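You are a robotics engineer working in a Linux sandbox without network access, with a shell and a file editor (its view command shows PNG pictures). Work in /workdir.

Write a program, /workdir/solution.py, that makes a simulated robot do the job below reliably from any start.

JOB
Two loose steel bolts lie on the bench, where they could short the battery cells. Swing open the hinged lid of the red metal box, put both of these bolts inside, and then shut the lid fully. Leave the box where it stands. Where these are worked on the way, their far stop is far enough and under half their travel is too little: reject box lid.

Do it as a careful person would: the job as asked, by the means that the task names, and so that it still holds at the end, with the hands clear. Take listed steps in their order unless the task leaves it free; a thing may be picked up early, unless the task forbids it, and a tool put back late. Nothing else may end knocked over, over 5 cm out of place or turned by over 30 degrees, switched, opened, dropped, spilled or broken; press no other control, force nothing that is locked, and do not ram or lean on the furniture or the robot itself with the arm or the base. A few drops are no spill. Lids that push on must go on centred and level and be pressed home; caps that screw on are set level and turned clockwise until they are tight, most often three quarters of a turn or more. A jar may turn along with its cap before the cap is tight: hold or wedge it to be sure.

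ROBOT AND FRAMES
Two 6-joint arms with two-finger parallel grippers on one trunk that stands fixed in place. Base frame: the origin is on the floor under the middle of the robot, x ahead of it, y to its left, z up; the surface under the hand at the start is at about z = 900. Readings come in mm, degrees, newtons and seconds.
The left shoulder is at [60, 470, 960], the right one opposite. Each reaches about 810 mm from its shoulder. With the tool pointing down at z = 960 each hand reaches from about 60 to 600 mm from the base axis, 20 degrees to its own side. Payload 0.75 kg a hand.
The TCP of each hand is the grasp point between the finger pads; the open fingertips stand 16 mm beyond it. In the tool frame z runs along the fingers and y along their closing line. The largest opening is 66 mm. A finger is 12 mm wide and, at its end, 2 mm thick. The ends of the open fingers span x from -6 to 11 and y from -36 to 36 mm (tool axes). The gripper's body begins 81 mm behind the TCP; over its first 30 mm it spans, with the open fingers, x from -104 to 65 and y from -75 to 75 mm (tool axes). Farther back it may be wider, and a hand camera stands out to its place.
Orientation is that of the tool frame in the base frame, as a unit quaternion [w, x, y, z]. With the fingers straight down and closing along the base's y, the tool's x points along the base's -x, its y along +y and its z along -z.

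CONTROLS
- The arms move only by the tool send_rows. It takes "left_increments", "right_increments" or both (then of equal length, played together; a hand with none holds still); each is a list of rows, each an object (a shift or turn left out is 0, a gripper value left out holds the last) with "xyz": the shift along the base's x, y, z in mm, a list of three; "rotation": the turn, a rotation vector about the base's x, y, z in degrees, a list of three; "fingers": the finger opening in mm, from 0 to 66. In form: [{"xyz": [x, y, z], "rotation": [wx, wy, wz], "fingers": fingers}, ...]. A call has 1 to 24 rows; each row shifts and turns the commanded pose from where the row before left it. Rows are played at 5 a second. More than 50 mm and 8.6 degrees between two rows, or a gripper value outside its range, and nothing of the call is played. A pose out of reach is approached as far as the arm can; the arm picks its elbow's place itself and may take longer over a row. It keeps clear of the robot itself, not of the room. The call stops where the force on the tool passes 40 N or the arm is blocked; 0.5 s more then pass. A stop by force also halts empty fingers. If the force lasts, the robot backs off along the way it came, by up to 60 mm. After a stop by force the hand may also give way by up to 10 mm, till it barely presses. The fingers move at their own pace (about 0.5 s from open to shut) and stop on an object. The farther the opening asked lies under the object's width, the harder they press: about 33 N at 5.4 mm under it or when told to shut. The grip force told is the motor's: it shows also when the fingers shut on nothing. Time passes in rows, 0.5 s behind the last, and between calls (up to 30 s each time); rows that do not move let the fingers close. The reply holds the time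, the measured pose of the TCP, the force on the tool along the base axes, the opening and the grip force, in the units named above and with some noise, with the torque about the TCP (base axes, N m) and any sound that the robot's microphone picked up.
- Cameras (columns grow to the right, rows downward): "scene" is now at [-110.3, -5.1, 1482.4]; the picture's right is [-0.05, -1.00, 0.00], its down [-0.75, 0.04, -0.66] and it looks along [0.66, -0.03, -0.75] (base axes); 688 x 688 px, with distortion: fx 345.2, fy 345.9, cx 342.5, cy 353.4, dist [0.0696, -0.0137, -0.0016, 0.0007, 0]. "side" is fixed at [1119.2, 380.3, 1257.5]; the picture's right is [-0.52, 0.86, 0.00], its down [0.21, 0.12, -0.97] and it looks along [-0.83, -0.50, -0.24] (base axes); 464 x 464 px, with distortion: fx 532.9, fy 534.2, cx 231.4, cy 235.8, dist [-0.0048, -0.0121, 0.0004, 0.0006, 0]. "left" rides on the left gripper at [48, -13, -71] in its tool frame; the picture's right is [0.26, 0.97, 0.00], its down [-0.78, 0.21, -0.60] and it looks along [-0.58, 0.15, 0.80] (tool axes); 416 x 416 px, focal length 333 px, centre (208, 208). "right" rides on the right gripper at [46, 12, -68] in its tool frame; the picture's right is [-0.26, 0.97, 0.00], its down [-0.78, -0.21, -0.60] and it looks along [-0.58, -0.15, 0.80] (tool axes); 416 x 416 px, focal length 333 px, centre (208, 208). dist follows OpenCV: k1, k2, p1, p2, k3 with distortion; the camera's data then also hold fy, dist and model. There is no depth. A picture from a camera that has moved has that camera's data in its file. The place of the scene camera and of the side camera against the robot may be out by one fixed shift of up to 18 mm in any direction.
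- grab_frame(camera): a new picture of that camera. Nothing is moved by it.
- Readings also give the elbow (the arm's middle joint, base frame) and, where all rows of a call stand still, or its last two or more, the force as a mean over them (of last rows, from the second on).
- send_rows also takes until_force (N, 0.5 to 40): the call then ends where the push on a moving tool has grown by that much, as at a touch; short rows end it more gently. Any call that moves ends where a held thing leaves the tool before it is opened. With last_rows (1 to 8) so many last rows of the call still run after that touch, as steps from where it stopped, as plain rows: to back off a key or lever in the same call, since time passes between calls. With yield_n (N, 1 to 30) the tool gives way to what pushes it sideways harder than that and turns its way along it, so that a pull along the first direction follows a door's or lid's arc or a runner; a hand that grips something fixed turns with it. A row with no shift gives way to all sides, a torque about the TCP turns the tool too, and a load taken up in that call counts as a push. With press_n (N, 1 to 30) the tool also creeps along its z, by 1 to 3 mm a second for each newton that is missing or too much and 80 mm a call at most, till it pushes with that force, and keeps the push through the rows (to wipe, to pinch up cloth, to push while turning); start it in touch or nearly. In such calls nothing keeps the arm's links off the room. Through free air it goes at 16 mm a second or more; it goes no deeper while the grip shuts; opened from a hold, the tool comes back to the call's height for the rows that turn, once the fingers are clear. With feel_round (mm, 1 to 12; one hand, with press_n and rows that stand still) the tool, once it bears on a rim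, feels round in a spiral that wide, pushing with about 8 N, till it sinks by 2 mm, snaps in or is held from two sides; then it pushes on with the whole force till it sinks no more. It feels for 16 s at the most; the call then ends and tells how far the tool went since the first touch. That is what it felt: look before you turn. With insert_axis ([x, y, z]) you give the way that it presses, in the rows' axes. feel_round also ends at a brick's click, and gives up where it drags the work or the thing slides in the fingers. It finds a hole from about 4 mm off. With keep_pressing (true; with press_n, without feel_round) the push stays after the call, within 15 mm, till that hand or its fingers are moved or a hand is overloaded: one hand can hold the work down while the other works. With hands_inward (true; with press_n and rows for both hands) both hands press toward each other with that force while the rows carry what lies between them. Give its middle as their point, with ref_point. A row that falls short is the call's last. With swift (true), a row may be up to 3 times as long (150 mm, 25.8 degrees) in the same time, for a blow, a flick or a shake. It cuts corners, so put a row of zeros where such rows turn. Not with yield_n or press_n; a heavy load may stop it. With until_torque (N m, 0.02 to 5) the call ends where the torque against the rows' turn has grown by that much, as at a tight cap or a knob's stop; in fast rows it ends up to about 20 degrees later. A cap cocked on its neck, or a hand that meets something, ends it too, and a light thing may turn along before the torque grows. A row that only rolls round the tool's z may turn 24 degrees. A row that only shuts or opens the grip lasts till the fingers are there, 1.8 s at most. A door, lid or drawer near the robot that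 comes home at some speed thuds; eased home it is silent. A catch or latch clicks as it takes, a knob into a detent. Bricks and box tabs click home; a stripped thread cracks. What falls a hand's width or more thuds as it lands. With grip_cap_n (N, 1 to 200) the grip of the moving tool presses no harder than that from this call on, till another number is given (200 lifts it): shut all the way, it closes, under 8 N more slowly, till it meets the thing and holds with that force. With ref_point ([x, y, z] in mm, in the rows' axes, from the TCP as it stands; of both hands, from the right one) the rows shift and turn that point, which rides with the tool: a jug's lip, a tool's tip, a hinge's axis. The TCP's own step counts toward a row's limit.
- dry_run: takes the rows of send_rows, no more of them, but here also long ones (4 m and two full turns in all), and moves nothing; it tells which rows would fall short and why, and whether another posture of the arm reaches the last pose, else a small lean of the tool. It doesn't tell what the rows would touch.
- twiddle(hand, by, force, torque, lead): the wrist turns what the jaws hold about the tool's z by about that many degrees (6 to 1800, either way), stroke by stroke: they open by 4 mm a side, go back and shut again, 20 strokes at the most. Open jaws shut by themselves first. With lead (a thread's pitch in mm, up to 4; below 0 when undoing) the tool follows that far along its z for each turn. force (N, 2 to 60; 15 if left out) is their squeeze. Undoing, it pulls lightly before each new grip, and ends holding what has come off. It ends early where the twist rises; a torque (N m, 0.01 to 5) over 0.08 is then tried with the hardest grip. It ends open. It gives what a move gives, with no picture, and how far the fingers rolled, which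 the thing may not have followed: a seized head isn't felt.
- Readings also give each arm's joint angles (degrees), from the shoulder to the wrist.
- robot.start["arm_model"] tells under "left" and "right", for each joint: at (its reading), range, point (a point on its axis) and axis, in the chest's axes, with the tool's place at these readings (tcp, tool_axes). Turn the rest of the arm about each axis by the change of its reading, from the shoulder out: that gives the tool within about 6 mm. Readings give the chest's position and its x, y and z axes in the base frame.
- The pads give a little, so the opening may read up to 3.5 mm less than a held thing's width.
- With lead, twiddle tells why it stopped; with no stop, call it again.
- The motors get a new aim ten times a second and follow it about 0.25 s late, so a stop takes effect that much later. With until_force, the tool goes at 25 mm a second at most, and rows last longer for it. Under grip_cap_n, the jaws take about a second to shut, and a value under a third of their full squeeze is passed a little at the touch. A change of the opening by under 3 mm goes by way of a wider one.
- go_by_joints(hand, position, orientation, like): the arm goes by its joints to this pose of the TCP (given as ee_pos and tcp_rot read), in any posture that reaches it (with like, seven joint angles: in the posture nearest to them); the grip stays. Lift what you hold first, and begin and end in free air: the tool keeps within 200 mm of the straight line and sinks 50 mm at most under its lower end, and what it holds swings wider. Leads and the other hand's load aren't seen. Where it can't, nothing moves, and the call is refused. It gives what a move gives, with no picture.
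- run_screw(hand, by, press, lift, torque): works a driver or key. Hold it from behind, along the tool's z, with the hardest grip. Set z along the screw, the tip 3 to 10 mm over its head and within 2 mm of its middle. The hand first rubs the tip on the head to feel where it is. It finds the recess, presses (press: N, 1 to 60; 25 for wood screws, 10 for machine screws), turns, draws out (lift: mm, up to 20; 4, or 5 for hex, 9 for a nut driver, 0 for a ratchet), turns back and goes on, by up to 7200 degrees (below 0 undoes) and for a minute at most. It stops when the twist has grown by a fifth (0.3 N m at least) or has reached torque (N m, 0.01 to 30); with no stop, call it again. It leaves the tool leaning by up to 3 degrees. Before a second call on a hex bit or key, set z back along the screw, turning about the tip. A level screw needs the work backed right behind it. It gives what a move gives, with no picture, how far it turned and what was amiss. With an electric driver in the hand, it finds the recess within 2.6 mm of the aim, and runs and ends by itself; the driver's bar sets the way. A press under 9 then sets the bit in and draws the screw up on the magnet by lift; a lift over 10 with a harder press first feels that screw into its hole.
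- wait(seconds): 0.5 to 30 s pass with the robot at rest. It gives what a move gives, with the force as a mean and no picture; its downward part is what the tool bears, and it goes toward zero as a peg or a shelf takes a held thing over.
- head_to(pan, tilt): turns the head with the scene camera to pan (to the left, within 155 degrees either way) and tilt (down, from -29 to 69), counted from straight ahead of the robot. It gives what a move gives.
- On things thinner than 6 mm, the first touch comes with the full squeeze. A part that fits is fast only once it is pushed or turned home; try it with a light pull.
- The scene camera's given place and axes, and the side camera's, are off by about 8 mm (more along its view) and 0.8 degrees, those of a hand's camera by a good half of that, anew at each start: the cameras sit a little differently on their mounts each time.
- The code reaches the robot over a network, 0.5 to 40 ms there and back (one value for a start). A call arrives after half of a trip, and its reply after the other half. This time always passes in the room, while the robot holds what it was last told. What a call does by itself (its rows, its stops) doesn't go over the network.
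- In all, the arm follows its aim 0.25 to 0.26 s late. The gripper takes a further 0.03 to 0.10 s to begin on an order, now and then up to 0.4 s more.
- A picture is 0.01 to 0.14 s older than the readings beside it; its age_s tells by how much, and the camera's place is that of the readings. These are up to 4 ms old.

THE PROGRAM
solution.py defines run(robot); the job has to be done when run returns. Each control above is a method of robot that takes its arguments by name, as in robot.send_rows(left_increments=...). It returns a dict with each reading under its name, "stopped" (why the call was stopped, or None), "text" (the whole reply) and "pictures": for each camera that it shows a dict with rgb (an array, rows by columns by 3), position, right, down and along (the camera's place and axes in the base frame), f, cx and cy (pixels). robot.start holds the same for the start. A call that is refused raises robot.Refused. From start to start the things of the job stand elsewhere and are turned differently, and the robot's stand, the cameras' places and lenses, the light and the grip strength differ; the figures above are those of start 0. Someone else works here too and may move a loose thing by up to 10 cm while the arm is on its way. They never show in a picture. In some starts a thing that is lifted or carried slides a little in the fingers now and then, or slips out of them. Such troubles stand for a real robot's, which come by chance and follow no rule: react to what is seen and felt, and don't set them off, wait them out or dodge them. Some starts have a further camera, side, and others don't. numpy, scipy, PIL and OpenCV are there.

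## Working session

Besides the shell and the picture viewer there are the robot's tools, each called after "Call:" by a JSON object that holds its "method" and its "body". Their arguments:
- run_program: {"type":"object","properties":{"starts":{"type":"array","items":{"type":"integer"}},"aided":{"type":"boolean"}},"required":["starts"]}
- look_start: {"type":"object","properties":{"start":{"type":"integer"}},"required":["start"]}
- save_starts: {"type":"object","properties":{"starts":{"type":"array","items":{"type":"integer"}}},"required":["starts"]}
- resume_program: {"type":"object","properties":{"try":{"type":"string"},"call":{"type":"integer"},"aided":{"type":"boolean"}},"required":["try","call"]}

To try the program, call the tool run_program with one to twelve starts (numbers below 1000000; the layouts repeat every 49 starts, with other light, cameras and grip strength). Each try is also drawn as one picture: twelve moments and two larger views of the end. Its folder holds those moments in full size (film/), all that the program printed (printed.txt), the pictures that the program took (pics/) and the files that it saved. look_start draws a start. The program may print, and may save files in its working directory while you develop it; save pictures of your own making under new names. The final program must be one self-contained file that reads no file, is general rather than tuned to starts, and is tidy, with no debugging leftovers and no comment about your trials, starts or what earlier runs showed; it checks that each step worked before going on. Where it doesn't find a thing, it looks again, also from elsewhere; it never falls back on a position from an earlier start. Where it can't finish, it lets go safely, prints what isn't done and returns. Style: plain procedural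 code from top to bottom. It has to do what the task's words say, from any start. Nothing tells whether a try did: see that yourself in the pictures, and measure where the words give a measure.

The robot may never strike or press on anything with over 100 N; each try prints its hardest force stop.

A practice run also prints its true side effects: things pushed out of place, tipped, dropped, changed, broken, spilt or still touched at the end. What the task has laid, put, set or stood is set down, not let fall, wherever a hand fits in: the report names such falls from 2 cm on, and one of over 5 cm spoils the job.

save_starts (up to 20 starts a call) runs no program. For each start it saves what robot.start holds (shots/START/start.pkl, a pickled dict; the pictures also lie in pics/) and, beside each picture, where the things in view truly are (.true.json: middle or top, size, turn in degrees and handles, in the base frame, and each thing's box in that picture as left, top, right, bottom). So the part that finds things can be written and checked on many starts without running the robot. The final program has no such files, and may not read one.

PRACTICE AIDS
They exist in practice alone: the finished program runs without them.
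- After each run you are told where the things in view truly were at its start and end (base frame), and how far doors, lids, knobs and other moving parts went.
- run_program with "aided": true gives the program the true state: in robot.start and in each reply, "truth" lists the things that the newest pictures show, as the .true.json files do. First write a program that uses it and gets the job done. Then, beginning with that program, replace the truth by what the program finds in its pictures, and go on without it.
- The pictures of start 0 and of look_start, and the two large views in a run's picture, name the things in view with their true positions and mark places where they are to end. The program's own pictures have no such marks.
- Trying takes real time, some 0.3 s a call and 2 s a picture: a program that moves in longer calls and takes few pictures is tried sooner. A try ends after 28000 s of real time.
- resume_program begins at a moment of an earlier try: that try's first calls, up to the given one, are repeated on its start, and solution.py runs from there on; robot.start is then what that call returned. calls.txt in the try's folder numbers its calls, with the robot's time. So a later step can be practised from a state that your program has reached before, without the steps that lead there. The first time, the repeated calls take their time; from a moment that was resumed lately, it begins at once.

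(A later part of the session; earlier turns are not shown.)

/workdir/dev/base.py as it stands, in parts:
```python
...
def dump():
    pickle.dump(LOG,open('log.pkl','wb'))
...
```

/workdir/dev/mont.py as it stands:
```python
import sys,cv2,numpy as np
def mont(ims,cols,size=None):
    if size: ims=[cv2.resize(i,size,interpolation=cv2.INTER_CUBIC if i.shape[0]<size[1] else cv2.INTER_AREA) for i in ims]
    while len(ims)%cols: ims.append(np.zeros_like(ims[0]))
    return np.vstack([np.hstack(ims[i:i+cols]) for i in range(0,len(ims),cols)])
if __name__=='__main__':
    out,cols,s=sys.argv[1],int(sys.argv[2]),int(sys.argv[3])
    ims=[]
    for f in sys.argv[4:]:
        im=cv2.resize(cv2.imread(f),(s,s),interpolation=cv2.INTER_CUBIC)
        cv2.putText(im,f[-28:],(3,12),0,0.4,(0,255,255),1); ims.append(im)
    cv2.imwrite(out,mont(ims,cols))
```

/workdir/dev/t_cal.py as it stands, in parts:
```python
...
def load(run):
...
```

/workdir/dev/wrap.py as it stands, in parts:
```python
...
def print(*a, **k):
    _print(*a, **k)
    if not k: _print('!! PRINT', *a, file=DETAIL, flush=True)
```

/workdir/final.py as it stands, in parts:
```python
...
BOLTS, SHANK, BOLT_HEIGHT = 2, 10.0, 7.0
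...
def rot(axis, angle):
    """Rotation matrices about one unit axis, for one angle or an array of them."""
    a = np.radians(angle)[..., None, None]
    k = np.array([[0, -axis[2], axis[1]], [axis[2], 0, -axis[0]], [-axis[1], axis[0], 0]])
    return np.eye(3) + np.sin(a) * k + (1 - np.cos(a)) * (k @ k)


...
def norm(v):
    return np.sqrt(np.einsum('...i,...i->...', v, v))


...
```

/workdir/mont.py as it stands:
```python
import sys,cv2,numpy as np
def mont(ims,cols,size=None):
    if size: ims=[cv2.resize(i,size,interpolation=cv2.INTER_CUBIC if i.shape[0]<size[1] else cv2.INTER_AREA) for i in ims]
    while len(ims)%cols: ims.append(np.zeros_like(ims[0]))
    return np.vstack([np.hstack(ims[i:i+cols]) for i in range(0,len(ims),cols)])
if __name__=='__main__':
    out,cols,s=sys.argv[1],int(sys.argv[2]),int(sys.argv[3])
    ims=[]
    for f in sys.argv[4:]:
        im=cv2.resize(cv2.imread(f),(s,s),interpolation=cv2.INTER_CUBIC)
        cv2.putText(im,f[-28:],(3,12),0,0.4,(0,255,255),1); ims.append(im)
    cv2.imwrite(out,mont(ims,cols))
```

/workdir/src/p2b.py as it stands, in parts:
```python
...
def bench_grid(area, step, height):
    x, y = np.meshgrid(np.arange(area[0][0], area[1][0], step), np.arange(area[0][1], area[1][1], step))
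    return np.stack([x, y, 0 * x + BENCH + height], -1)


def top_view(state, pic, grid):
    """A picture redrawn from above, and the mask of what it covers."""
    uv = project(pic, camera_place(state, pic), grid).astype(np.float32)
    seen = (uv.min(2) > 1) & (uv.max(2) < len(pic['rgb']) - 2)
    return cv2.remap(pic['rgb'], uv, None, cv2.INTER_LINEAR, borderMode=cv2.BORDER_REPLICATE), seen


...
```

```bash
cd /workdir && cat src/p5.py
```

```text
# ---------------------------------------------------------------- looking

# Scores of bolt shapes.
SURE, LIKELY, FAINT = 0.5, 0.4, 0.25


def picture(world, name):
    pic = dict(world['robot'].grab_frame(camera=name)['pictures'][name], name=name)
    if name in SIDE:
        pic.update(joints=joints(world, name), mount=world['mount'][name])
    return pic


def lid_is_open(world):
    return the_box(world)[3] > OPEN / 2


def doubt_box(world, shift, yaw, lid=0.0):
    world['cov'][PART['box'], PART['box']] += np.array([shift, shift, yaw, lid]) ** 2


def refine(world, pic, red, mask, guesses):
    """Fit the box to a picture from several guesses, and keep the best result if it is good."""
    outline = red_outline(pic, red, mask) if mask.sum() > 300 else []
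    if len(outline) < 50:
        return False
    fits = []
    for guess in guesses:
        state, cov, quality = fit_outline(np.r_[world['state'][:-4], guess], world['cov'], pic, outline)
        quality += overlap(mask, box_mask(pic, camera_place(state, pic), state[PART['box']]))
        _, _, turned, swung = abs(guess - the_box(world))
        if quality > 1.4:
            fits.append((quality - 0.12 * (turned > 90) - 0.12 * (swung > OPEN / 2), state, cov))
    if not fits:
        return False
    _, state, cov = max(fits, key=lambda fit: fit[0])
    world.update(state=state, cov=cov)
    if not lid_is_open(world):
        # The shut box looks the same turned half round, but for its handle.
        place = camera_place(state, pic)
        here, opposite = (red_at_handle(pic, red, mask, place, the_box(world) + [0, 0, half, 0]) for half in (0, 180))
        world['facing'] += (opposite - here) * (1 if pic['name'] in SIDE else 0.3)
        state[PART['box'][2]] += 180 * (world['facing'] < 0)
        world['facing'] = abs(world['facing'])
    return True


def view(world, hand, target, distance, near, unlike=(), slant=25):
    """Take a picture of a point with a hand camera."""
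    park(world, [other for other in SIDE if other != hand])
    q, cost = plan_view(world, hand, target, distance, near, unlike, slant)
    if cost > HOPELESS:
        raise Trouble(f'the {hand} camera cannot get a view of {np.round(target)}')
    travel(world, hand, q, 66)
    world['reading'] = world['robot'].wait(seconds=0.5)
    return picture(world, hand)


def view_box(world, hand, near, unlike=(), slant=25):
    """Refine the box pose with a hand camera, from another place if the first does not do. Gives the picture."""
    tried, box, was_open = list(unlike), the_box(world), lid_is_open(world)
    target, distance = ([0, 10, 50], 290) if was_open else ([0, 0, 45], 260)
    for _ in range(3):
        pic = view(world, hand, from_box(box, np.array(target)), distance, near, tried, slant)
        red, mask = redness(pic)
        if refine(world, pic, red, largest_patch(mask), [box, np.r_[box[:3], 0 if was_open else OPEN]]):
            if lid_is_open(world) != was_open:
                raise Trouble('the lid is shut again' if was_open else 'the lid is open')
            return pic
        tried.append(pic['joints'])
    raise Trouble(f'the {hand} camera does not find the box where it was')


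def learn_arm(world, hand):
    """Find how the arm truly stands against its readings, from views of the box in unlike postures."""
    views = world[hand]['views']
    while len(views) < 4:
        views.append(view_box(world, hand, world[hand]['aim'] * [1, 1, 1, 0, 1, 0], views)['joints'])


def observe(world):
    """With the arms out of the way, find the box, its lid and the loose bolts in the scene picture."""
    park(world)
    pic = picture(world, 'scene')
    guesses, red, mask = guess_box(world['state'], pic)
    doubt_box(world, 3, 1)
    place = camera_place(world['state'], pic)
    known, best = (overlap(mask, box_mask(pic, place, box)) for box in (the_box(world), guesses[0]))
    if known < best - 0.08 or not refine(world, pic, red, mask, [the_box(world)]):
        doubt_box(world, 40, 20)
        if not refine(world, pic, red, mask, guesses):
            raise Trouble('the red patch does not look like the box')
    list_bolts(world, pic)


def list_bolts(world, pic):
    """Note the bolts on the bench: those in the scene picture, and those known to lie hidden behind the box."""
    found, world['room'] = bench_view(world['state'], pic, WORK_AREA)
    world.setdefault('bench', bench_top(world['room']))
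    world['hints'] = believed(world, found, FAINT)
    place = camera_place(world['state'], pic)
    cover = cv2.dilate(box_cover(pic, place, the_box(world)), np.ones((15, 15)))
    behind = [bolt for bolt in world['bolts'] if sample(cover, project(pic, place, on_bench(bolt)[None]))[0]]
    world['bolts'] = [bolt for bolt in world['hints'] if bolt[3] > SURE and is_new(bolt, world['no bolts'])]
    world['bolts'] += [bolt for bolt in behind if is_new(bolt, world['bolts'])]
    world['bolts'] = sorted(world['bolts'], key=lambda bolt: -bolt[3])[:BOLTS]


def check_box(world):
    """Make sure that no red shows beside where the box was last seen."""
    pic = picture(world, 'scene')
    gap = cv2.distanceTransform(1 - box_mask(pic, camera_place(world['state'], pic), the_box(world)), cv2.DIST_L2, 3)
    if np.count_nonzero(red_patch(world['state'], pic)[1] & (gap > 5) & (gap < 60)) > 100:
        raise Trouble('the box has moved')


def believed(world, found, least):
    """The bolt shapes that score enough, best first. Those at the edge of the bench count less."""
    inward = [cv2.pointPolygonTest(world['bench'], bolt[:2].tolist(), True) for bolt in found]
    found = [bolt - [0, 0, 0, np.interp(depth, [-20, 5], [0.3, 0])] for bolt, depth in zip(found, inward)]
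    return sorted((bolt for bolt in found if bolt[3] > least), key=lambda bolt: -bolt[3])


def is_new(bolt, known):
    return all(norm(bolt[:2] - other[:2]) > 20 for other in known)


def look_at_bolt(world, hand, bolt, near):
    """Where exactly a bolt lies, seen from close by."""
    tried = []
    for _ in range(2):
        pic = view(world, hand, on_bench(bolt), 190, near, tried)
        found = believed(world, bench_view(world['state'], pic, [bolt[:2] - 110, bolt[:2] + 110])[0], LIKELY)
        found = [seen for seen in found if norm(seen[:2] - bolt[:2]) < 35]
        if found:
            world['bolts'] = without(world['bolts'], bolt) + found[:1]
            return found[0]
        tried.append(pic['joints'])
    rule_out(world, bolt)
    raise Trouble('no bolt lies where one was seen')


def rule_out(world, bolt):
    world['bolts'] = without(world['bolts'], bolt)
    world['no bolts'].append(bolt)


def look_inside(world, hand):
    """Count the bolts in the open box, from more than one place if some are missing."""
    tried, world['inside'] = [], []
    expected = min(max(world['laid in'], BOLTS - len(world['bolts'])), world['lifted'], BOLTS)
    while not tried or (len(world['inside']) < expected and len(tried) < 3):
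        pic = view_box(world, hand, world[hand]['aim'], tried, slant=8)
        tried.append(pic['joints'])
        found = [bolt for bolt in box_view(world['state'], pic) if bolt[3] > LIKELY][:min(world['lifted'], BOLTS)]
        world['inside'] = max(world['inside'], found, key=len)


def hunt(world, everywhere):
    """Look for a bolt with the hand cameras: round the box, and then at faint marks and all over the bench."""
    spots = [the_box(world)[:2] + 140 * rot(Z, bearing)[:2, 0] for bearing in (0, 60, -60, 120, -120)]
    if everywhere:
        spots += [hint[:2] for hint in world['hints']] + list(itertools.product((360, 580), (300, 100, -100, -300)))
    for spot in map(on_bench, spots):
        cost, hand = min((plan_view(world, hand, spot, 280, world[hand]['aim'])[1], hand) for hand in SIDE)
        if cost < HOPELESS:
            pic = view(world, hand, spot, 280, world[hand]['aim'])
            found = bench_view(world['state'], pic, [spot[:2] - 170, spot[:2] + 170])[0]
            world['bolts'] = believed(world, found, SURE)[:1]
            if world['bolts']:
                return


# ---------------------------------------------------------------- handling

def swing_lid(world, goal):
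    """Lead the lid all the way to its open stop, or down onto the box."""
    plan = min((plan_lid(world, hand, fork) for hand in SIDE for fork in (False, True)), key=lambda p: p['cost'])
    hand, fork, order = plan['hand'], plan['fork'], 1 if goal else -1
    if plan['cost'] > BARELY:
        raise Trouble('the lid is out of reach')

    def course():
        p, axes, widths = lid_poses(the_box(world), plan['course'], fork)
        parts = lid_ends(world, hand, p, axes, fork), joints_for(world['state'], hand, p, axes), widths * fork
        return [part[::order] for part in parts]

    view_box(world, hand, course()[0][0][0])
    ends, arc, widths = course()
    reach_in(world, hand, ends[0], widths[0] if fork else FREE_WIDTH)
    if not fork and not grip(world, hand, LIGHT):
        raise Trouble('the fingers missed the handle')
    doubt_box(world, 12, 6)
    try:
        move(world, hand, arc[1:], GENTLE, widths[1:])
    except Trouble:
        if fork or holds(world, hand):
            done = norm(arc - world[hand]['aim']).argmin()
            move(world, hand, arc[done::-1], GENTLE, widths[done::-1])
        else:
            world[hand]['escape'] = way_in(world, hand, *tool_pose(world['state'], hand, world[hand]['aim']), 50, 30)
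        raise
    world['state'][PART['box'][3]] = goal
    world[hand]['escape'] = ends[1]
    withdraw(world, hand)


def reach_in(world, hand, way, width=None, load=None):
    travel(world, hand, way[0], width, load)
    check_box(world)
    settle(world, hand)
    world[hand]['escape'] = way
    move(world, hand, way[1:3], SLOW)
    settle(world, hand)
    move(world, hand, way[3:], GENTLE)
    settle(world, hand)


def withdraw(world, hand):
    """Open the fingers and leave by the way that the hand came in."""
    way = world[hand].pop('escape', None)
    world[hand].pop('taken', None)
    world[hand]['squeeze'] = FULL
    if world[hand]['width'] < FREE_WIDTH - 4:
        set_fingers(world, hand, FREE_WIDTH)
    if way is not None:
        move(world, hand, way[norm(way - world[hand]['aim']).argmin()::-1], SLOW)


def grip(world, hand, squeeze):
    """Shut the fingers and tell whether they hold something."""
    world[hand]['squeeze'] = squeeze
    for _ in range(3):
        if not play(world, hand, np.array([world[hand]['aim']] * 6), [0] * 6):
            break
    return holds(world, hand)


def take_bolt(world, pick, bolt):
    hand = pick['hand']
    seen = look_at_bolt(world, hand, bolt, pick['way'][0])
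    flip = pick['flip'] * np.sign(np.cos(np.radians(seen[2] - bolt[2])))
    pick = plan_pick(world, hand, seen, np.clip(pick['tilt'] + np.array([-6, 6]), -52, 52), [flip, flip])
    if pick['cost'] > HOPELESS:
        pick = plan_pick(world, hand, seen)
    if pick['cost'] > HOPELESS:
        raise Trouble('a bolt is out of reach')
    way = pick['way']
    travel(world, hand, way[0], pick['width'])
    world[hand]['escape'] = way
    move(world, hand, way[1:4], SLOW)
    settle(world, hand)
    move(world, hand, way[4:] - 0.7 * LIFT, GENTLE)
    ease_off(world, hand)
    settle(world, hand)
    share = np.linspace(0.25, 1, 4)
    move(world, hand, world[hand]['aim'] + np.outer(share, pick['shut'] - way[-1]), SLOW,
         pick['width'] + share * (SHANK + 8 - pick['width']))
    if not grip(world, hand, FULL):
        raise Trouble('the fingers missed the bolt')
    if world['reading'][hand + '_grasp_force'] < 12:
        raise Trouble('the grip on the bolt is too weak')
    world['bolts'] = without(world['bolts'], seen)
    world['lifted'] += 1
    world[hand]['taken'] = pick
    move(world, hand, world[hand].pop('escape')[-2::-1], SLOW)
    if not holds(world, hand):
        raise Trouble('the bolt slipped out')
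    return pick


def let_go(world, hand, way):
    reach_in(world, hand, way, load=world[hand]['taken']['load'])
    if not holds(world, hand):
        raise Trouble('the bolt slipped out')
    withdraw(world, hand)


def rate_arms(world):
    """How well each arm can bring a bolt into the box where it now stands."""
    if norm(the_box(world)[:3] - world['rated']) < 15:
        return
    costs = {}
    for hand, tilt in itertools.product(SIDE, (-30, 30)):
        axes = leaning(0, 0, tilt)
        line = np.outer([-25, -12, 0, 12, 25], X) + on_bench([0, 0]) - pinch_position(np.zeros(2), axes, SHANK)
        costs[hand] = min(costs.get(hand, np.inf), plan_stow(world, hand, np.c_[line @ axes, [7] * 5])['cost'])
    world['stowers'] = {hand: cost for hand, cost in sorted(costs.items(), key=lambda item: item[1]) if cost < HOPELESS}
    if not world['stowers']:
        raise Trouble('the inside of the box is out of reach')
    world['rated'] = the_box(world)[:3]


def best_pick(world, bolt):
    """The best way to take a bolt so that the same hand can lay it in the box."""
    best = {'total': HOPELESS}
    others = dict(world, bolts=without(world['bolts'], bolt))
    for tilts in [(-52, 52), (-52, -35), (-35, -18), (18, 35), (35, 52)]:
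        for hand in world['stowers']:
            pick = plan_pick(world, hand, bolt, tilts)
            if pick['cost'] + world['stowers'][hand] < best['total'] - 3:
                pick['total'] = pick['cost'] + plan_stow(others, hand, pick['load'], False)['cost']
                best = min(best, pick, key=lambda p: p['total'])
    return best


def easiest_pick(world, bolt, angle=None):
    return min((plan_pick(world, hand, bolt, angle=angle) for hand in SIDE), key=lambda p: p['cost'])


def shift_bolt(world, pick):
    """Lay the held bolt where the arm that serves the box takes it easily."""
    place = plan_set_down(world, pick, next(iter(world['stowers'])))
    if place['cost'] > HOPELESS:
        raise Trouble('there is no free place on the bench')
    let_go(world, pick['hand'], place['way'])
    world['bolts'].append(place['bolt'])
    world['shifted'].append(place['bolt'])


def stow_one(world):
    """Bring one bolt into the box, or a step nearer to it."""
    pick, bolt = min(((best_pick(world, bolt), bolt) for bolt in world['bolts']), key=lambda pair: pair[0]['total'])
    awkward = pick['total'] > min(world['stowers'].values()) + 14 and is_new(bolt, world['shifted'])
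    if awkward or pick['total'] >= HOPELESS:
        pick = easiest_pick(world, bolt)
        if pick['cost'] < HOPELESS:
            shift_bolt(world, take_bolt(world, pick, bolt))
        elif easiest_pick(world, bolt, 0)['cost'] < HOPELESS:
            shut_lid(world)
        else:
            rule_out(world, bolt)
            raise Trouble('a bolt is out of reach')
        return
    pick = take_bolt(world, pick, bolt)
    stow = plan_stow(world, pick['hand'], pick['load'])
    if stow['cost'] > HOPELESS:
        shift_bolt(world, pick)
        return
    let_go(world, pick['hand'], stow['way'])
    world['laid in'] += 1
    doubt_box(world, 6, 3)


def recover(world):
    """Get both hands clear, and lay a bolt that is still held back on the bench."""
    for hand in SIDE:
        if not holds(world, hand) or 'taken' not in world[hand]:
            withdraw(world, hand)
        elif 'escape' in world[hand]:
            move(world, hand, world[hand].pop('escape')[:1], SLOW)
    park(world)
    for hand in SIDE:
        if 'taken' in world[hand]:
            observe(world)
            shift_bolt(world, world[hand]['taken'])


def give_up(world):
    """Lay a bolt that is still held where it was taken, and get both hands clear."""
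    for hand in SIDE:
        pick = world[hand].get('taken')
        if pick and holds(world, hand):
            travel(world, hand, pick['way'][0], load=pick['load'])
            world[hand]['escape'] = pick['way']
            move(world, hand, [*pick['way'][1:-1], pick['shut']], GENTLE)
        withdraw(world, hand)
    park(world)


# ---------------------------------------------------------------- the job

def survey(world):
    for pan, tilt in [(0, 48), (20, 40), (-20, 40), (0, 62)]:
        world['robot'].head_to(pan=pan, tilt=tilt)
        if attempt(world, observe):
            break
    else:
        raise Trouble('the box is not to be seen')
    for hand in sorted(SIDE, key=lambda hand: norm(the_box(world)[:2] - shoulder(hand)[:2])):
        learn_arm(world, hand)


def open_lid(world):
    observe(world)
    rate_arms(world)
    if lid_is_open(world):
        return
    for bolt in list(world['bolts']):
        pick = easiest_pick(world, bolt)
        if pick['cost'] < HOPELESS and easiest_pick(world, bolt, OPEN)['cost'] > pick['cost'] + 20:
            shift_bolt(world, take_bolt(world, pick, bolt))
    swing_lid(world, OPEN)
    observe(world)
    if not lid_is_open(world):
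        raise Trouble('the lid did not stay open')


def stow_bolts(world):
    for _ in range(4 * BOLTS):
        open_lid(world)
        look_inside(world, next(iter(world['stowers'])))
        scores = sorted(bolt[3] for bolt in world['inside'] + world['bolts'])[-BOLTS:]
        world['bolts'] = [bolt for bolt in world['bolts'] if bolt[3] in scores]
        if not world['bolts'] and min(len(world['inside']), world['laid in']) < BOLTS:
            hunt(world, everywhere=world['laid in'] < BOLTS)
        if world['bolts']:
            stow_one(world)
        elif len(world['inside']) == BOLTS or (world['inside'] and world['laid in'] >= BOLTS):
            return
        else:
            world['no bolts'] = []
            raise Trouble('a bolt is neither on the bench nor in the box')
    raise Trouble('the bolts do not get into the box')


def shut_lid(world):
    observe(world)
    if lid_is_open(world):
        swing_lid(world, 0)
        observe(world)
    doubt_box(world, 1, 1, 3)
    hand = next(iter(world['stowers']))
    view_box(world, hand, world[hand]['aim'], slant=60)
    park(world)
    if the_box(world)[3] > 4:
        raise Trouble('the lid is not shut')


def wake(robot):
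    """All that the program knows of robot and bench, as it stands at the start."""
    world = {'robot': robot, 'reading': robot.start, 'state': np.zeros(len(SPREAD)), 'cov': np.diag(SPREAD ** 2),
             'mount': {}, 'facing': 0.0, 'rated': np.zeros(3),
             'bolts': [], 'inside': [], 'no bolts': [], 'shifted': [], 'lifted': 0, 'laid in': 0}
    for hand in SIDE:
        world[hand] = {'width': 66.0, 'squeeze': FULL, 'trim': np.zeros(6), 'views': []}
        axes = forward(hand, joints(world, hand))[1]
        world['mount'][hand] = find_mount(hand, robot.start['pictures'][hand], axes, opening(world, hand))
    for hand in SIDE:
        anchor(world, hand, HOME)
    return world


def attempt(world, action):
    try:
        action(world)
        return True
    except (Trouble, world['robot'].Refused) as trouble:
        print(f'Trouble: {trouble}.')
        return False


def run(robot):
    world = wake(robot)
    steps = [(survey, 3, 'finding the box'), (open_lid, 5, 'opening the lid'),
             (stow_bolts, 10, 'putting both bolts into the box'), (shut_lid, 4, 'shutting the lid')]
    for number, (step, tries, _) in enumerate(steps):
        for _ in range(tries):
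            if attempt(world, step):
                break
            attempt(world, recover)
        else:
            attempt(world, give_up)
            print('Not done: ' + ', '.join(words for _, _, words in steps[number:]) + '.')
            return
    print('Both bolts are in the box and the lid is shut.')
```

```bash
cd /workdir && cat dev/v_in.py && cat build.sh && cat dev/wrap.py && ls runs | head -100 && nproc && diff <(cat src/p1.py src/p2.py src/p2b.py src/p3.py src/p4.py src/p5.py) final.py && echo same
```

```text
exec(open('final.py').read())
import pickle,sys
from mont import mont
ims=[]
for arg in sys.argv[1:]:
    r,n=arg.split(':'); P=pickle.load(open(f"runs/{r.replace('_','_start')}/log.pkl",'rb'))[1]
    p=min(P,key=lambda p:abs(p['n']-int(n))); st=p['after']; box=st[30:]
    grid=bench_grid([box[:2]-100,box[:2]+100],0.8,BOLT_HEIGHT+4); im=top_view(st,p['pic'],grid)[0][...,::-1].copy()
    for b in box_view(st,p['pic']):
        if b[3]>0.3:
            c=(b[:2]-box[:2]+100)/0.8; d=rot(Z,b[2])[:2,0]*30
            cv2.line(im,np.int32(c-d),np.int32(c+d),(0,255,0),1); cv2.putText(im,f'{b[3]:.2f}',np.int32(c+d),0,0.4,(0,255,255),1)
    cv2.putText(im,arg,(2,12),0,0.45,(255,0,0),1); ims.append(im)
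cv2.imwrite('my/in.png',mont(ims,4))
cat src/p1.py src/p2.py src/p2b.py src/p3.py src/p4.py src/p5.py > final.py; cat final.py dev/wrap.py > solution.py; python3 -m py_compile solution.py

# ================= development wrapper
import pickle, time, traceback
np.set_printoptions(suppress=True, linewidth=220, formatter={'float': lambda x: f'{x:.1f}'})
LOG = []; PICS = []; W = {}; TRUTH = {}; NOTES = []; DETAIL = open('detail.txt', 'w')
def dbg(*a): print(*a, file=DETAIL, flush=True)
def note(*a): NOTES.append(' '.join(map(str, a))); dbg('!!', *a)
def tstr():
    return ' '.join(f"{t['name'][-3:]}{[int(c) for c in t['centre']]}{t.get('now', t.get('yaw')):.0f}" + (f"t{t['tilt']}" if t.get('tilt') else '') if t['name'] != 'reject box lid' else f"lid{t['now']:.0f}"
                    for t in TRUTH.get('now', []) if t['name'] in ('bolt', 'reject box', 'reject box lid'))
class Spy:
    def __init__(self, robot): self.r = robot; self.start = robot.start; self.Refused = robot.Refused; self.n = 0
    def __getattr__(self, name):
        def call(**kw):
            r = getattr(self.r, name)(**kw); self.n += 1
            if r.get('truth'): TRUTH['now'] = r['truth']
            if r.get('stopped'): note('STOP', self.n, r['stopped'][11:60]); dbg(r['text'])
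            for k in r:
                if 'sound' in k and r[k]: note('sound', self.n, r[k])
            return r
        return call
def patch(name, after):
    inner = globals()[name]
    def outer(*a, **k):
        t = time.process_time(); out = inner(*a, **k); after(out, time.process_time() - t, *a, **k); return out
    globals()[name] = outer
def a_play(out, dt, world, hand, path, widths):
    q = joints(world, hand); r = world['reading']; p = tool_pose(world['state'], hand, q)[0]
    LOG.append(dict(h=hand, q=q, aim=path[-1], start=path[0], sense=world[hand]['sense'].copy(), trim=world[hand]['trim'].copy(), stop=out, path=np.array(path), force=r[hand + '_wrist_force']))
    dbg(f"  {world['robot'].n} t{r['time']} {hand[0]} n{len(path)} p{p.round().astype(int)} err{forward(hand, q)[0] - forward(hand, path[-1])[0]} q{q.round().astype(int)} F{np.round(r[hand + '_wrist_force']).astype(int)} w{r[hand + '_width']} g{r[hand + '_grasp_force']}", tstr())
def a_picture(pic, dt, world, name):
    PICS.append(dict(pic=pic, state=world['state'].copy(), cov=world['cov'].copy(), truth=TRUTH.get('now'), n=world['robot'].n, stowed=world['laid in'],
                     by=[f.name for f in traceback.extract_stack() if f.name not in ('outer', 'a_picture')][-4:]))
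def a_fit(out, dt, state, cov, pic, outline):
    if out[2] > PICS[-1].get('q', 0): PICS[-1].update(after=out[0].copy(), q=out[2])
    dbg('fit', pic['name'], f'q{out[2]:.2f}', 'box', out[0][30:], 'err', out[0][PART[pic['name']]], tstr())
patch('refine', lambda out, dt, world, pic, *a: out or note('badfit', PICS[-1]['n'], pic['name']))
patch('play', a_play); patch('picture', a_picture); patch('fit_outline', a_fit)
patch('wake', lambda out, dt, robot: W.update(w=out))
patch('bench_view', lambda out, dt, state, pic, *a: dbg('bolts', pic['name'], [(round(float(b[3]), 2), b[:3].round().astype(int).tolist()) for b in out[0][:4]], tstr()))
for _n in ('plan_lid', 'plan_pick', 'plan_stow'):
    patch(_n, lambda out, dt, world, hand, *a, _n=_n, **k: dbg(_n, hand, out.get('fork', ''), f"{out['cost']:.1f}", out.get('course', round(out.get('tilt', 0))), f'{dt:.1f}s'))
patch('plan_set_down', lambda out, dt, *a: dbg('set_down', f"{out['cost']:.1f}", out['bolt']))
_run = run
def run(robot):
    try: _run(Spy(robot))
    except Exception: print(traceback.format_exc()[-500:])
    pickle.dump((LOG, PICS), open('log.pkl', 'wb'))
    print('NOTES', '; '.join(NOTES)[:600], f'cpu {time.process_time():.0f}')
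patch('box_view', lambda out, dt, state, pic: dbg('inside', pic['name'], [(round(float(b[3]), 2), b[:3].round().astype(int).tolist()) for b in out], tstr()))

def _moved(world, pic):
    gap = cv2.distanceTransform(1 - box_mask(pic, camera_place(world['state'], pic), the_box(world)), cv2.DIST_L2, 3)
    m = red_patch(world['state'], pic)[1]
    return np.count_nonzero(m & (gap > 5) & (gap < 60)), m.sum()
patch('check_box', lambda out, dt, world: dbg('stray', _moved(world, PICS[-1]['pic'])))
patch('red_at_handle', lambda out, dt, *a: dbg('handle', round(float(out), 2)))
_print = print
def print(*a, **k):
    _print(*a, **k)
    if not k: _print('!! PRINT', *a, file=DETAIL, flush=True)
004_start1
005_start33
006_start12
006_start24
006_start42
007_start2
007_start35
007_start47
007_start48
008_start1
008_start30
009_start3
009_start34
009_start44
009_start45
009_start7
009_start9
010_start16
010_start3
010_start41
010_start44
010_start45
010_start7
011_start0
011_start10
011_start11
011_start14
011_start15
011_start17
011_start22
011_start44
011_start5
011_start7
012_start10
012_start11
012_start15
012_start30
012_start34
012_start39
013_start12
013_start21
013_start31
013_start34
013_start38
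013_start39
013_start43
013_start9
014_start21
014_start31
015_start21
015_start31
015_start34
015_start43
016_start50
016_start51
016_start53
016_start55
016_start57
016_start62
016_start67
016_start68
016_start69
2
same
```

```bash
cd /workdir && cat src/p1.py src/p2.py
```

```text
"""Open the red box, put the two loose bolts into it, and shut it.

The box is found by its red outline, which also tells how the arms and cameras truly stand against their
readings. Each move is planned against the box as last seen, and each step is checked by grip or picture.
Units: mm and degrees.
"""
import itertools

import cv2
import numpy as np
from scipy.ndimage import map_coordinates
from scipy.optimize import least_squares
from scipy.spatial.transform import Rotation

X, Y, Z = np.eye(3)
BENCH = 900.0
WORK_AREA = np.array([[200, -420], [780, 460.0]])
# Size of a pixel in the views of the bench from above.
CELL = 1.5

# Arms. Joints: waist, shoulder, elbow, forearm roll, wrist pitch, tool roll.
SIDE = {'left': 1.0, 'right': -1.0}
UPPER, FORE, HAND, CRANK = 305.8, 300.0, 199.7, 11.25
TOOL = np.array([[0, 0, 1.0], [0, 1, 0], [-1, 0, 0]])
JOINT_LOW = np.array([-60, -70, 27, -150, 12, -168])
JOINT_HIGH = np.array([110, 64, 165, 150, 121, 168])
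TIP = np.array([2.8, 0, 16])
DOWN = np.diag([-1.0, 1, -1])

# Box frame: origin under its middle, x along the hinge, y toward the hinge.
# Lid frame: the same axes when shut, origin on the hinge.
BODY = np.array([[-75, -50, 0], [75, 50, 60.0]])
SLAB = np.array([[-77, -105, -1], [77, -1, 2.0]])
HINGE = np.array([0, 53, 62.0])
BAR = np.array([0, -83, 29.0])
BAR_WIDTH = 8.0
OPEN = 105.0

# A bolt is [x, y, yaw, score]: the yaw points to its head, the score tells how much it looks like one.
BOLTS, SHANK, BOLT_HEIGHT = 2, 10.0, 7.0

# What the pictures refine. Arm: joint offsets, shift, camera turn. Scene camera: shift, turn.
# Box: x, y, yaw, lid angle.
PART = {'left': np.arange(12), 'right': np.arange(12, 24), 'scene': np.arange(24, 30), 'box': np.arange(30, 34)}
SPREAD = np.array(([0.7] * 3 + [2.7] * 3 + [5] * 3 + [0.5] * 3) * 2 + [12] * 3 + [0.6] * 3 + [100, 100, 90, 0.1])


class Trouble(Exception):
    """A step did not work; the text tells which."""


# ---------------------------------------------------------------- geometry

def rot(axis, angle):
    """Rotation matrices about one unit axis, for one angle or an array of them."""
    a = np.radians(angle)[..., None, None]
    k = np.array([[0, -axis[2], axis[1]], [axis[2], 0, -axis[0]], [-axis[1], axis[0], 0]])
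    return np.eye(3) + np.sin(a) * k + (1 - np.cos(a)) * (k @ k)


def turn(vector):
    return Rotation.from_rotvec(vector, degrees=True).as_matrix()


def norm(v):
    return np.sqrt(np.einsum('...i,...i->...', v, v))


def blend(a, b, share):
    return a + (b - a) * share


def atan(y, x):
    return np.degrees(np.arctan2(y, x))


def acos(c):
    return np.degrees(np.arccos(np.clip(c, -1, 1)))


def shoulder(hand):
    return np.array([60.0, 470 * SIDE[hand], 960])


def forward(hand, q):
    """TCP position and tool axes for joint angles."""
    s = -SIDE[hand]
    waist = rot(Z, s * q[..., 0])
    upper = waist @ rot(Y, q[..., 1] + CRANK)
    fore = waist @ rot(Y, q[..., 1] + q[..., 2] - 90)
    wrist = fore @ rot(X, s * q[..., 3]) @ rot(Y, q[..., 4]) @ rot(X, s * q[..., 5])
    return shoulder(hand) + upper[..., 2] * UPPER + fore[..., 0] * FORE + wrist[..., 0] * HAND, wrist @ TOOL


def inverse(hand, p, axes):
    """Joint angles for tool poses. Out of reach, the elbow angle falls below its range."""
    s = -SIDE[hand]
    w = p - axes[..., 2] * HAND - shoulder(hand)
    d = norm(w)
    waist = atan(w[..., 1], w[..., 0])
    lift = acos(w[..., 2] / d) - acos((UPPER ** 2 + d * d - FORE ** 2) / (2 * UPPER * d)) - CRANK
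    elbow = acos((d * d - UPPER ** 2 - FORE ** 2) / (2 * UPPER * FORE)) + CRANK
    m = np.swapaxes(rot(Z, waist) @ rot(Y, lift + elbow - 90), -1, -2) @ axes @ TOOL.T
    return np.stack([s * waist, lift, elbow - np.maximum(d - UPPER - FORE, 0),
                     s * atan(m[..., 1, 0], -m[..., 2, 0]), acos(m[..., 0, 0]),
                     s * atan(m[..., 0, 1], m[..., 0, 2])], -1)


HOME = inverse('left', shoulder('left') + [240, 0, 200], DOWN)


def arm_shift(hand, errors):
    return errors[6:9] + forward(hand, HOME)[0] - forward(hand, HOME + errors[:6])[0]


def tool_pose(state, hand, q):
    """Where the tool truly is at these joint readings."""
    errors = state[PART[hand]]
    p, axes = forward(hand, q + errors[:6])
    return p + arm_shift(hand, errors), axes


def joints_for(state, hand, p, axes):
    """The joint readings at which the tool truly has this pose."""
    errors = state[PART[hand]]
    return inverse(hand, p - arm_shift(hand, errors), axes) - errors[:6]


def from_box(box, points):
    return points @ rot(Z, box[2]).T + [box[0], box[1], BENCH]


def from_lid(box, points, angle):
    return from_box(box, points @ rot(-X, angle).T + HINGE)


# ---------------------------------------------------------------- seeing

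BODY_POINTS = np.array([[sx * (70 + 5 * np.cos(a)), sy * (45 + 5 * np.sin(a)), z] for sx in (-1, 1) for sy in (-1, 1)
                        for a in np.radians([0, 45, 90]) for z in BODY[:, 2]])
SLAB_POINTS = np.array(list(itertools.product(*SLAB.T)))
BAR_POINTS = BAR + np.outer(np.linspace(-32, 32, 17), X)
STEEL_POINTS = np.vstack([BAR_POINTS, np.outer(np.linspace(-60, 60, 31), X)]
                         + [BAR + x * X - np.outer(np.linspace(0, 24, 7), Z) for x in (-35, 35)])
# Patches on a bolt and beside it: from and to along it, from and to across it.
THIRDS = [(-26, -10, -3, 3), (-8, 8, -3, 3), (10, 26, -3, 3)]
HALF_RING = [(-36, -16, 18, 24), (-10, 10, 18, 24), (16, 36, 18, 24),
             (38, 46, 9, 15), (38, 46, -3, 3), (38, 46, -15, -9)]


def sample(image, uv):
    return map_coordinates(image, [uv[..., 1], uv[..., 0]], order=1, mode='nearest')


def given_axes(pic):
    u, _, v = np.linalg.svd(np.array([pic['right'], pic['down'], pic['along']], float).T)
    return u @ v


def project(pic, place, points):
    local = (points - place[0]) @ place[1]
    depth = np.maximum(local[..., 2], 1.0)
    x, y = local[..., 0] / depth, local[..., 1] / depth
    if 'dist' in pic:
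        k1, k2, p1, p2, k3 = pic['dist']
        r = np.minimum(x * x + y * y, 3)
        gain = 1 + k1 * r + k2 * r ** 2 + k3 * r ** 3
        x, y = x * gain + 2 * p1 * x * y + p2 * (r + 2 * x * x), y * gain + p1 * (r + 2 * y * y) + 2 * p2 * x * y
    return np.stack([pic['f'] * x + pic['cx'], pic.get('fy', pic['f']) * y + pic['cy']], -1)


def camera_place(state, pic):
    """True position and axes of the camera that took a picture."""
    errors = state[PART[pic['name']]]
    if pic['name'] == 'scene':
        return pic['position'] + errors[:3], turn(errors[3:]) @ given_axes(pic)
    p, axes = tool_pose(state, pic['name'], pic['joints'])
    axes = axes @ turn(errors[9:])
    return p + axes @ pic['mount'][0], axes @ pic['mount'][1]


def find_mount(hand, pic, tool_axes, width):
    """Place of a hand camera in the tool frame, from the outline of the dark fingertips."""
    outline = np.array([[[x, s * (width / 2 + y), z] for x, y, z in
                         [(12.6, 10.5, -4), (7.9, 0.3, 16), (-2.1, 0, 16), (-8.8, 1.7, -4)]][::s] for s in (-1, 1)])
    axes = tool_axes.T @ given_axes(pic)
    position = np.array([48.1, -12.8 * SIDE[hand], -70.8])
    light = cv2.GaussianBlur(pic['rgb'].max(2).astype(np.float32), (0, 0), 0.8)
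    for span, step, gap in [(15, 1.5, 4), (3, 0.5, 1.5), (0.5, 0.125, 1.2)]:
        tries = position + np.array(list(itertools.product(np.arange(-span, span + 0.01, step), repeat=3)))
        uv = project(pic, (tries[:, None, None], axes), outline)
        edges = np.diff(uv, axis=2)
        normals = (edges[..., ::-1] * [1, -1] / norm(edges)[..., None])[:, :, :, None] * gap
        points = uv[:, :, :-1, None] + edges[:, :, :, None] * np.linspace(0.1, 0.9, 6)[:, None]
        outer, inner = sample(light, points - normals), sample(light, points + normals)
        contrast = (outer - inner) / (outer + inner + 20) if gap > 2 else outer - inner
        position = tries[contrast.mean((1, 2, 3)).argmax()]
    return position, axes


def redness(pic):
    """How red each pixel is, and the mask of the clearly red ones and of those that glare makes pink."""
    rgb = cv2.GaussianBlur(pic['rgb'].astype(np.float32), (0, 0), 0.7)
    red = rgb[..., 0] - rgb[..., 1:].max(2)
    tint = rgb / np.median(rgb[rgb[..., 2] >= np.percentile(rgb[..., 2], 75)], 0)
    pink = (tint[..., 0] > 1) & (tint[..., 0] - tint[..., 1:].max(2) > 0.1 + 2 * abs(tint[..., 1] - tint[..., 2]))
    mask = (red > 18) & (red > 0.2 * rgb[..., 0]) & (rgb[..., 0] > 55) & (rgb[..., 1] - rgb[..., 2] < 0.5 * red)
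    return red, cv2.morphologyEx(np.uint8(mask | pink), cv2.MORPH_OPEN, np.ones((3, 3)))


def largest_patch(mask):
    count, labels, stats, _ = cv2.connectedComponentsWithStats(cv2.dilate(mask, np.ones((9, 9))))
    return mask * (labels == 1 + stats[1:, 4].argmax()) if count > 1 else mask


def red_outline(pic, red, mask):
    """Points where the red of the mask meets something light, to a fraction of a pixel."""
    contours = cv2.findContours(mask, cv2.RETR_EXTERNAL, cv2.CHAIN_APPROX_NONE)[0]
    points = np.vstack([c[:, 0] for c in contours]).astype(float)
    slope = np.gradient(cv2.GaussianBlur(mask.astype(np.float32), (0, 0), 2))
    normals = -np.stack([sample(s, points) for s in slope[::-1]], -1)
    normals /= norm(normals)[:, None] + 1e-9
    steps = np.arange(-4, 4.1, 0.5)
    lines = points[:, None] + normals[:, None] * steps[:, None]
    weight = np.maximum(-np.diff(sample(red, lines)), 0) ** 3
    offset = weight @ (steps[1:] - 0.25) / (weight.sum(1) + 1e-9)
    light = pic['rgb'][..., 1].astype(np.float32)
    good = (lines.min((1, 2)) > 0) & (lines.max((1, 2)) < len(mask) - 1)
    good &= sample(light, lines[:, -1]) > 0.45 * np.percentile(light, 85)
    return (points + normals * offset[:, None])[good]


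def hull_distance(corners, points):
    hull = corners[cv2.convexHull(corners.astype(np.float32), returnPoints=False)[:, 0]]
    edges = np.roll(hull, -1, 0) - hull
    normals = edges[:, ::-1] * [1, -1] / (norm(edges)[:, None] + 1e-9)
    return (points @ normals.T - (hull * normals).sum(1)).max(1)


def box_corners(pic, place, box):
    """The corners of body and lid in a picture."""
    return [project(pic, place, part) for part in (from_box(box, BODY_POINTS), from_lid(box, SLAB_POINTS, box[3]))]


def box_mask(pic, place, box):
    mask = np.zeros(pic['rgb'].shape[:2], np.uint8)
    for corners in box_corners(pic, place, box):
        cv2.fillConvexPoly(mask, cv2.convexHull(np.clip(corners * 8, -1e5, 1e5).astype(np.int32)), 1, shift=3)
    return mask


def fit_outline(state, cov, pic, outline):
    """Refine box and camera errors together, so that the box model fits its outline in a picture."""
    index = np.r_[PART[pic['name']], PART['box']]
    root = np.linalg.cholesky(cov[np.ix_(index, index)])
    basis = cov[:, index] @ np.linalg.inv(root).T
    n = len(index)

    def model(z):
        now = state + basis @ z[:n]
        position, axes = camera_place(now, pic)
        return (position + 0.8 * z[n:n + 3], turn(0.2 * z[n + 3:n + 6]) @ axes), now[PART['box']]

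    def misfit(z, points):
        blur = 0.7 + 0.3 * z[-1]
        return np.minimum(*[hull_distance(corners, points) for corners in box_corners(pic, *model(z))]) + blur

    def residuals(z, points, scale):
        d = misfit(z, points) / scale
        return np.r_[np.sign(d) * np.sqrt(np.log1p(d * d)) * (0.7 + scale / 8), z]

    z = np.zeros(n + 7)
    for scale in (25, 5, 1.5, 0.8):
        place, box = model(z)
        steel = from_lid(box, STEEL_POINTS, box[3])
        gap = norm(outline[:, None] - project(pic, place, steel)) - 5 * pic['f'] / norm(steel - place[0])
        points = outline[gap.min(1) >= min(2, np.median(gap.min(1)))]
        if scale > 1:
            points = points[hull_distance(points, points) > -2.5]
        points = points[::len(points) // 150 + 1]
        fit = least_squares(residuals, z, args=(points, scale), max_nfev=25, ftol=1e-4)
        z = fit.x
    left = np.linalg.inv(fit.jac.T @ fit.jac)[:n, :n]
    outside = misfit(z, points)
    quality = np.average(abs(outside) < 1.2, weights=np.where(outside < -2.5, 0.4, 1))
    return state + basis @ z[:n], cov - basis @ (np.eye(n) - left) @ basis.T, quality
```

```bash
cd /workdir && cat > dev/mk_in.py <<'EOF'
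exec(open('final.py').read())
import pickle,sys,glob
D=[]
for r in sorted(glob.glob('runs/*/log.pkl')):
    try: P=pickle.load(open(r,'rb'))[1]
    except Exception as e: print(r,e); continue
    for p in P:
        if 'look_inside' not in p.get('by',[]) or 'after' not in p or not p['truth']: continue
        st=p['after']
        if len(st)!=34: continue
        box=[t for t in p['truth'] if t['name']=='reject box'][0]['centre']
        B=[np.array(t['centre'][:2])-box[:2]+st[30:32] for t in p['truth'] if t['name']=='bolt']
        B=[b for b in B if (abs((b-st[30:32])@rot(Z,st[32])[:2,:2])<[73,48]).all()]
        D.append((f"{r.split('/')[1][:3]}_{r.split('/')[1][9:]}:{p['n']}",st,p['pic'],B))
pickle.dump(D,open('my/inside.pkl','wb')); print(len(D), np.bincount([len(d[3]) for d in D]))
EOF
python3 dev/mk_in.py
cat > dev/v_in2.py <<'EOF'
exec(open('final.py').read())
import pickle,sys
from mont import mont
D=pickle.load(open('my/inside.pkl','rb'))
def ev(fn,show=True):
    T=[];F=[]
    for tag,st,pic,B in D:
        found=fn(st,pic)
        close=len(B)==2 and norm(B[0]-B[1])<25
        for b in B:
            c=[i for i,f in enumerate(found) if norm(f[:2]-b)<16]
            s=round(float(found.pop(c[0])[3]),2) if c else 0
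            if not close: T.append((s,tag))
        if not close: F+=[(round(float(f[3]),2),tag,len(B)) for f in found]
    if show: print(len(T),'p10',np.percentile([t[0] for t in T],[10,50]),sorted(T)[:10]); print('   F',sorted(F)[::-1][:8])
    return T,F
if __name__=='__main__': ev(box_view)
EOF
python3 dev/v_in2.py
```

```text
Traceback (most recent call last):
  File "/workdir/dev/mk_in.py", line 8, in <module>
    if 'look_inside' not in p.get('by',[]) or 'after' not in p or not p['truth']: continue
                            ^^^^^
AttributeError: 'str' object has no attribute 'get'
Traceback (most recent call last):
  File "/workdir/dev/v_in2.py", line 4, in <module>
    D=pickle.load(open('my/inside.pkl','rb'))
                  ~~~~^^^^^^^^^^^^^^^^^^^^^^
FileNotFoundError: [Errno 2] No such file or directory: 'my/inside.pkl'
```

```bash
cd /workdir && sed -i "s/if 'look_inside' not in p.get/if not isinstance(p,dict) or 'look_inside' not in p.get/" dev/mk_in.py && python3 dev/mk_in.py && time python3 dev/v_in2.py
```

```text
173 [49 71 53]
103 p10 [0.352 0.56 ] [(0, '010_44:162'), (0, '011_44:121'), (0, '011_44:138'), (0, '011_44:92'), (0.19, '010_44:183'), (0.2, '011_44:166'), (0.3, '010_44:183'), (0.33, '011_10:148'), (0.33, '011_10:177'), (0.34, '011_15:124')]
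   F [(0.44, '010_44:183', 2), (0.39, '011_44:138', 1), (0.39, '011_44:121', 1), (0.38, '011_44:92', 1), (0.32, '011_7:85', 1), (0.32, '010_7:196', 2), (0.32, '010_7:165', 1), (0.31, '011_7:61', 0)]
real	0m4.610s
user	0m4.369s
sys	0m0.437s
```

```bash
cd /workdir && cat > dev/v_in3.py <<'EOF'
exec(open('dev/v_in2.py').read().replace("__name__=='__main__'","0"))
ims=[]
for tag,st,pic,B in D:
    if tag not in sys.argv[1:]: continue
    box=st[30:]
    grid=bench_grid([box[:2]-100,box[:2]+100],0.8,BOLT_HEIGHT+4); im=top_view(st,pic,grid)[0]
    f=cv2.GaussianBlur(np.float32(im),(0,0),1)
    pale=np.uint8(np.clip((f[...,1]+3)/(f[...,0]+6),0,1.2)*210)
    im=im[...,::-1].copy()
    cv2.putText(im,tag,(2,12),0,0.45,(255,0,0),1); ims+=[im,cv2.cvtColor(pale,cv2.COLOR_GRAY2BGR)]
cv2.imwrite('my/in.png',mont(ims,4))
EOF
PYTHONPATH=. python3 dev/v_in3.py 010_44:162 011_44:92 010_44:183 011_44:166 011_10:148 011_15:124 011_7:85 010_7:196
```

```text
Traceback (most recent call last):
  File "/workdir/dev/v_in3.py", line 1, in <module>
    exec(open('dev/v_in2.py').read().replace("__name__=='__main__'","0"))
    ~~~~^^^^^^^^^^^^^^^^^^^^^^^^^^^^^^^^^^^^^^^^^^^^^^^^^^^^^^^^^^^^^^^^^
  File "<string>", line 1, in <module>
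  File "<string>", line 9, in <module>
ModuleNotFoundError: No module named 'cv2'
```

View /workdir/my/in.png

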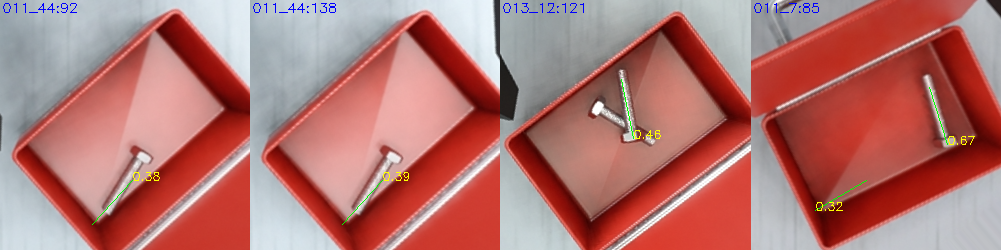

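```bash
cd /workdir && python3 dev/v_in3.py 010_44:162 011_44:92 010_44:183 011_44:166 011_10:148 011_15:124 011_7:85 010_7:196
```

```text
(no output)
```

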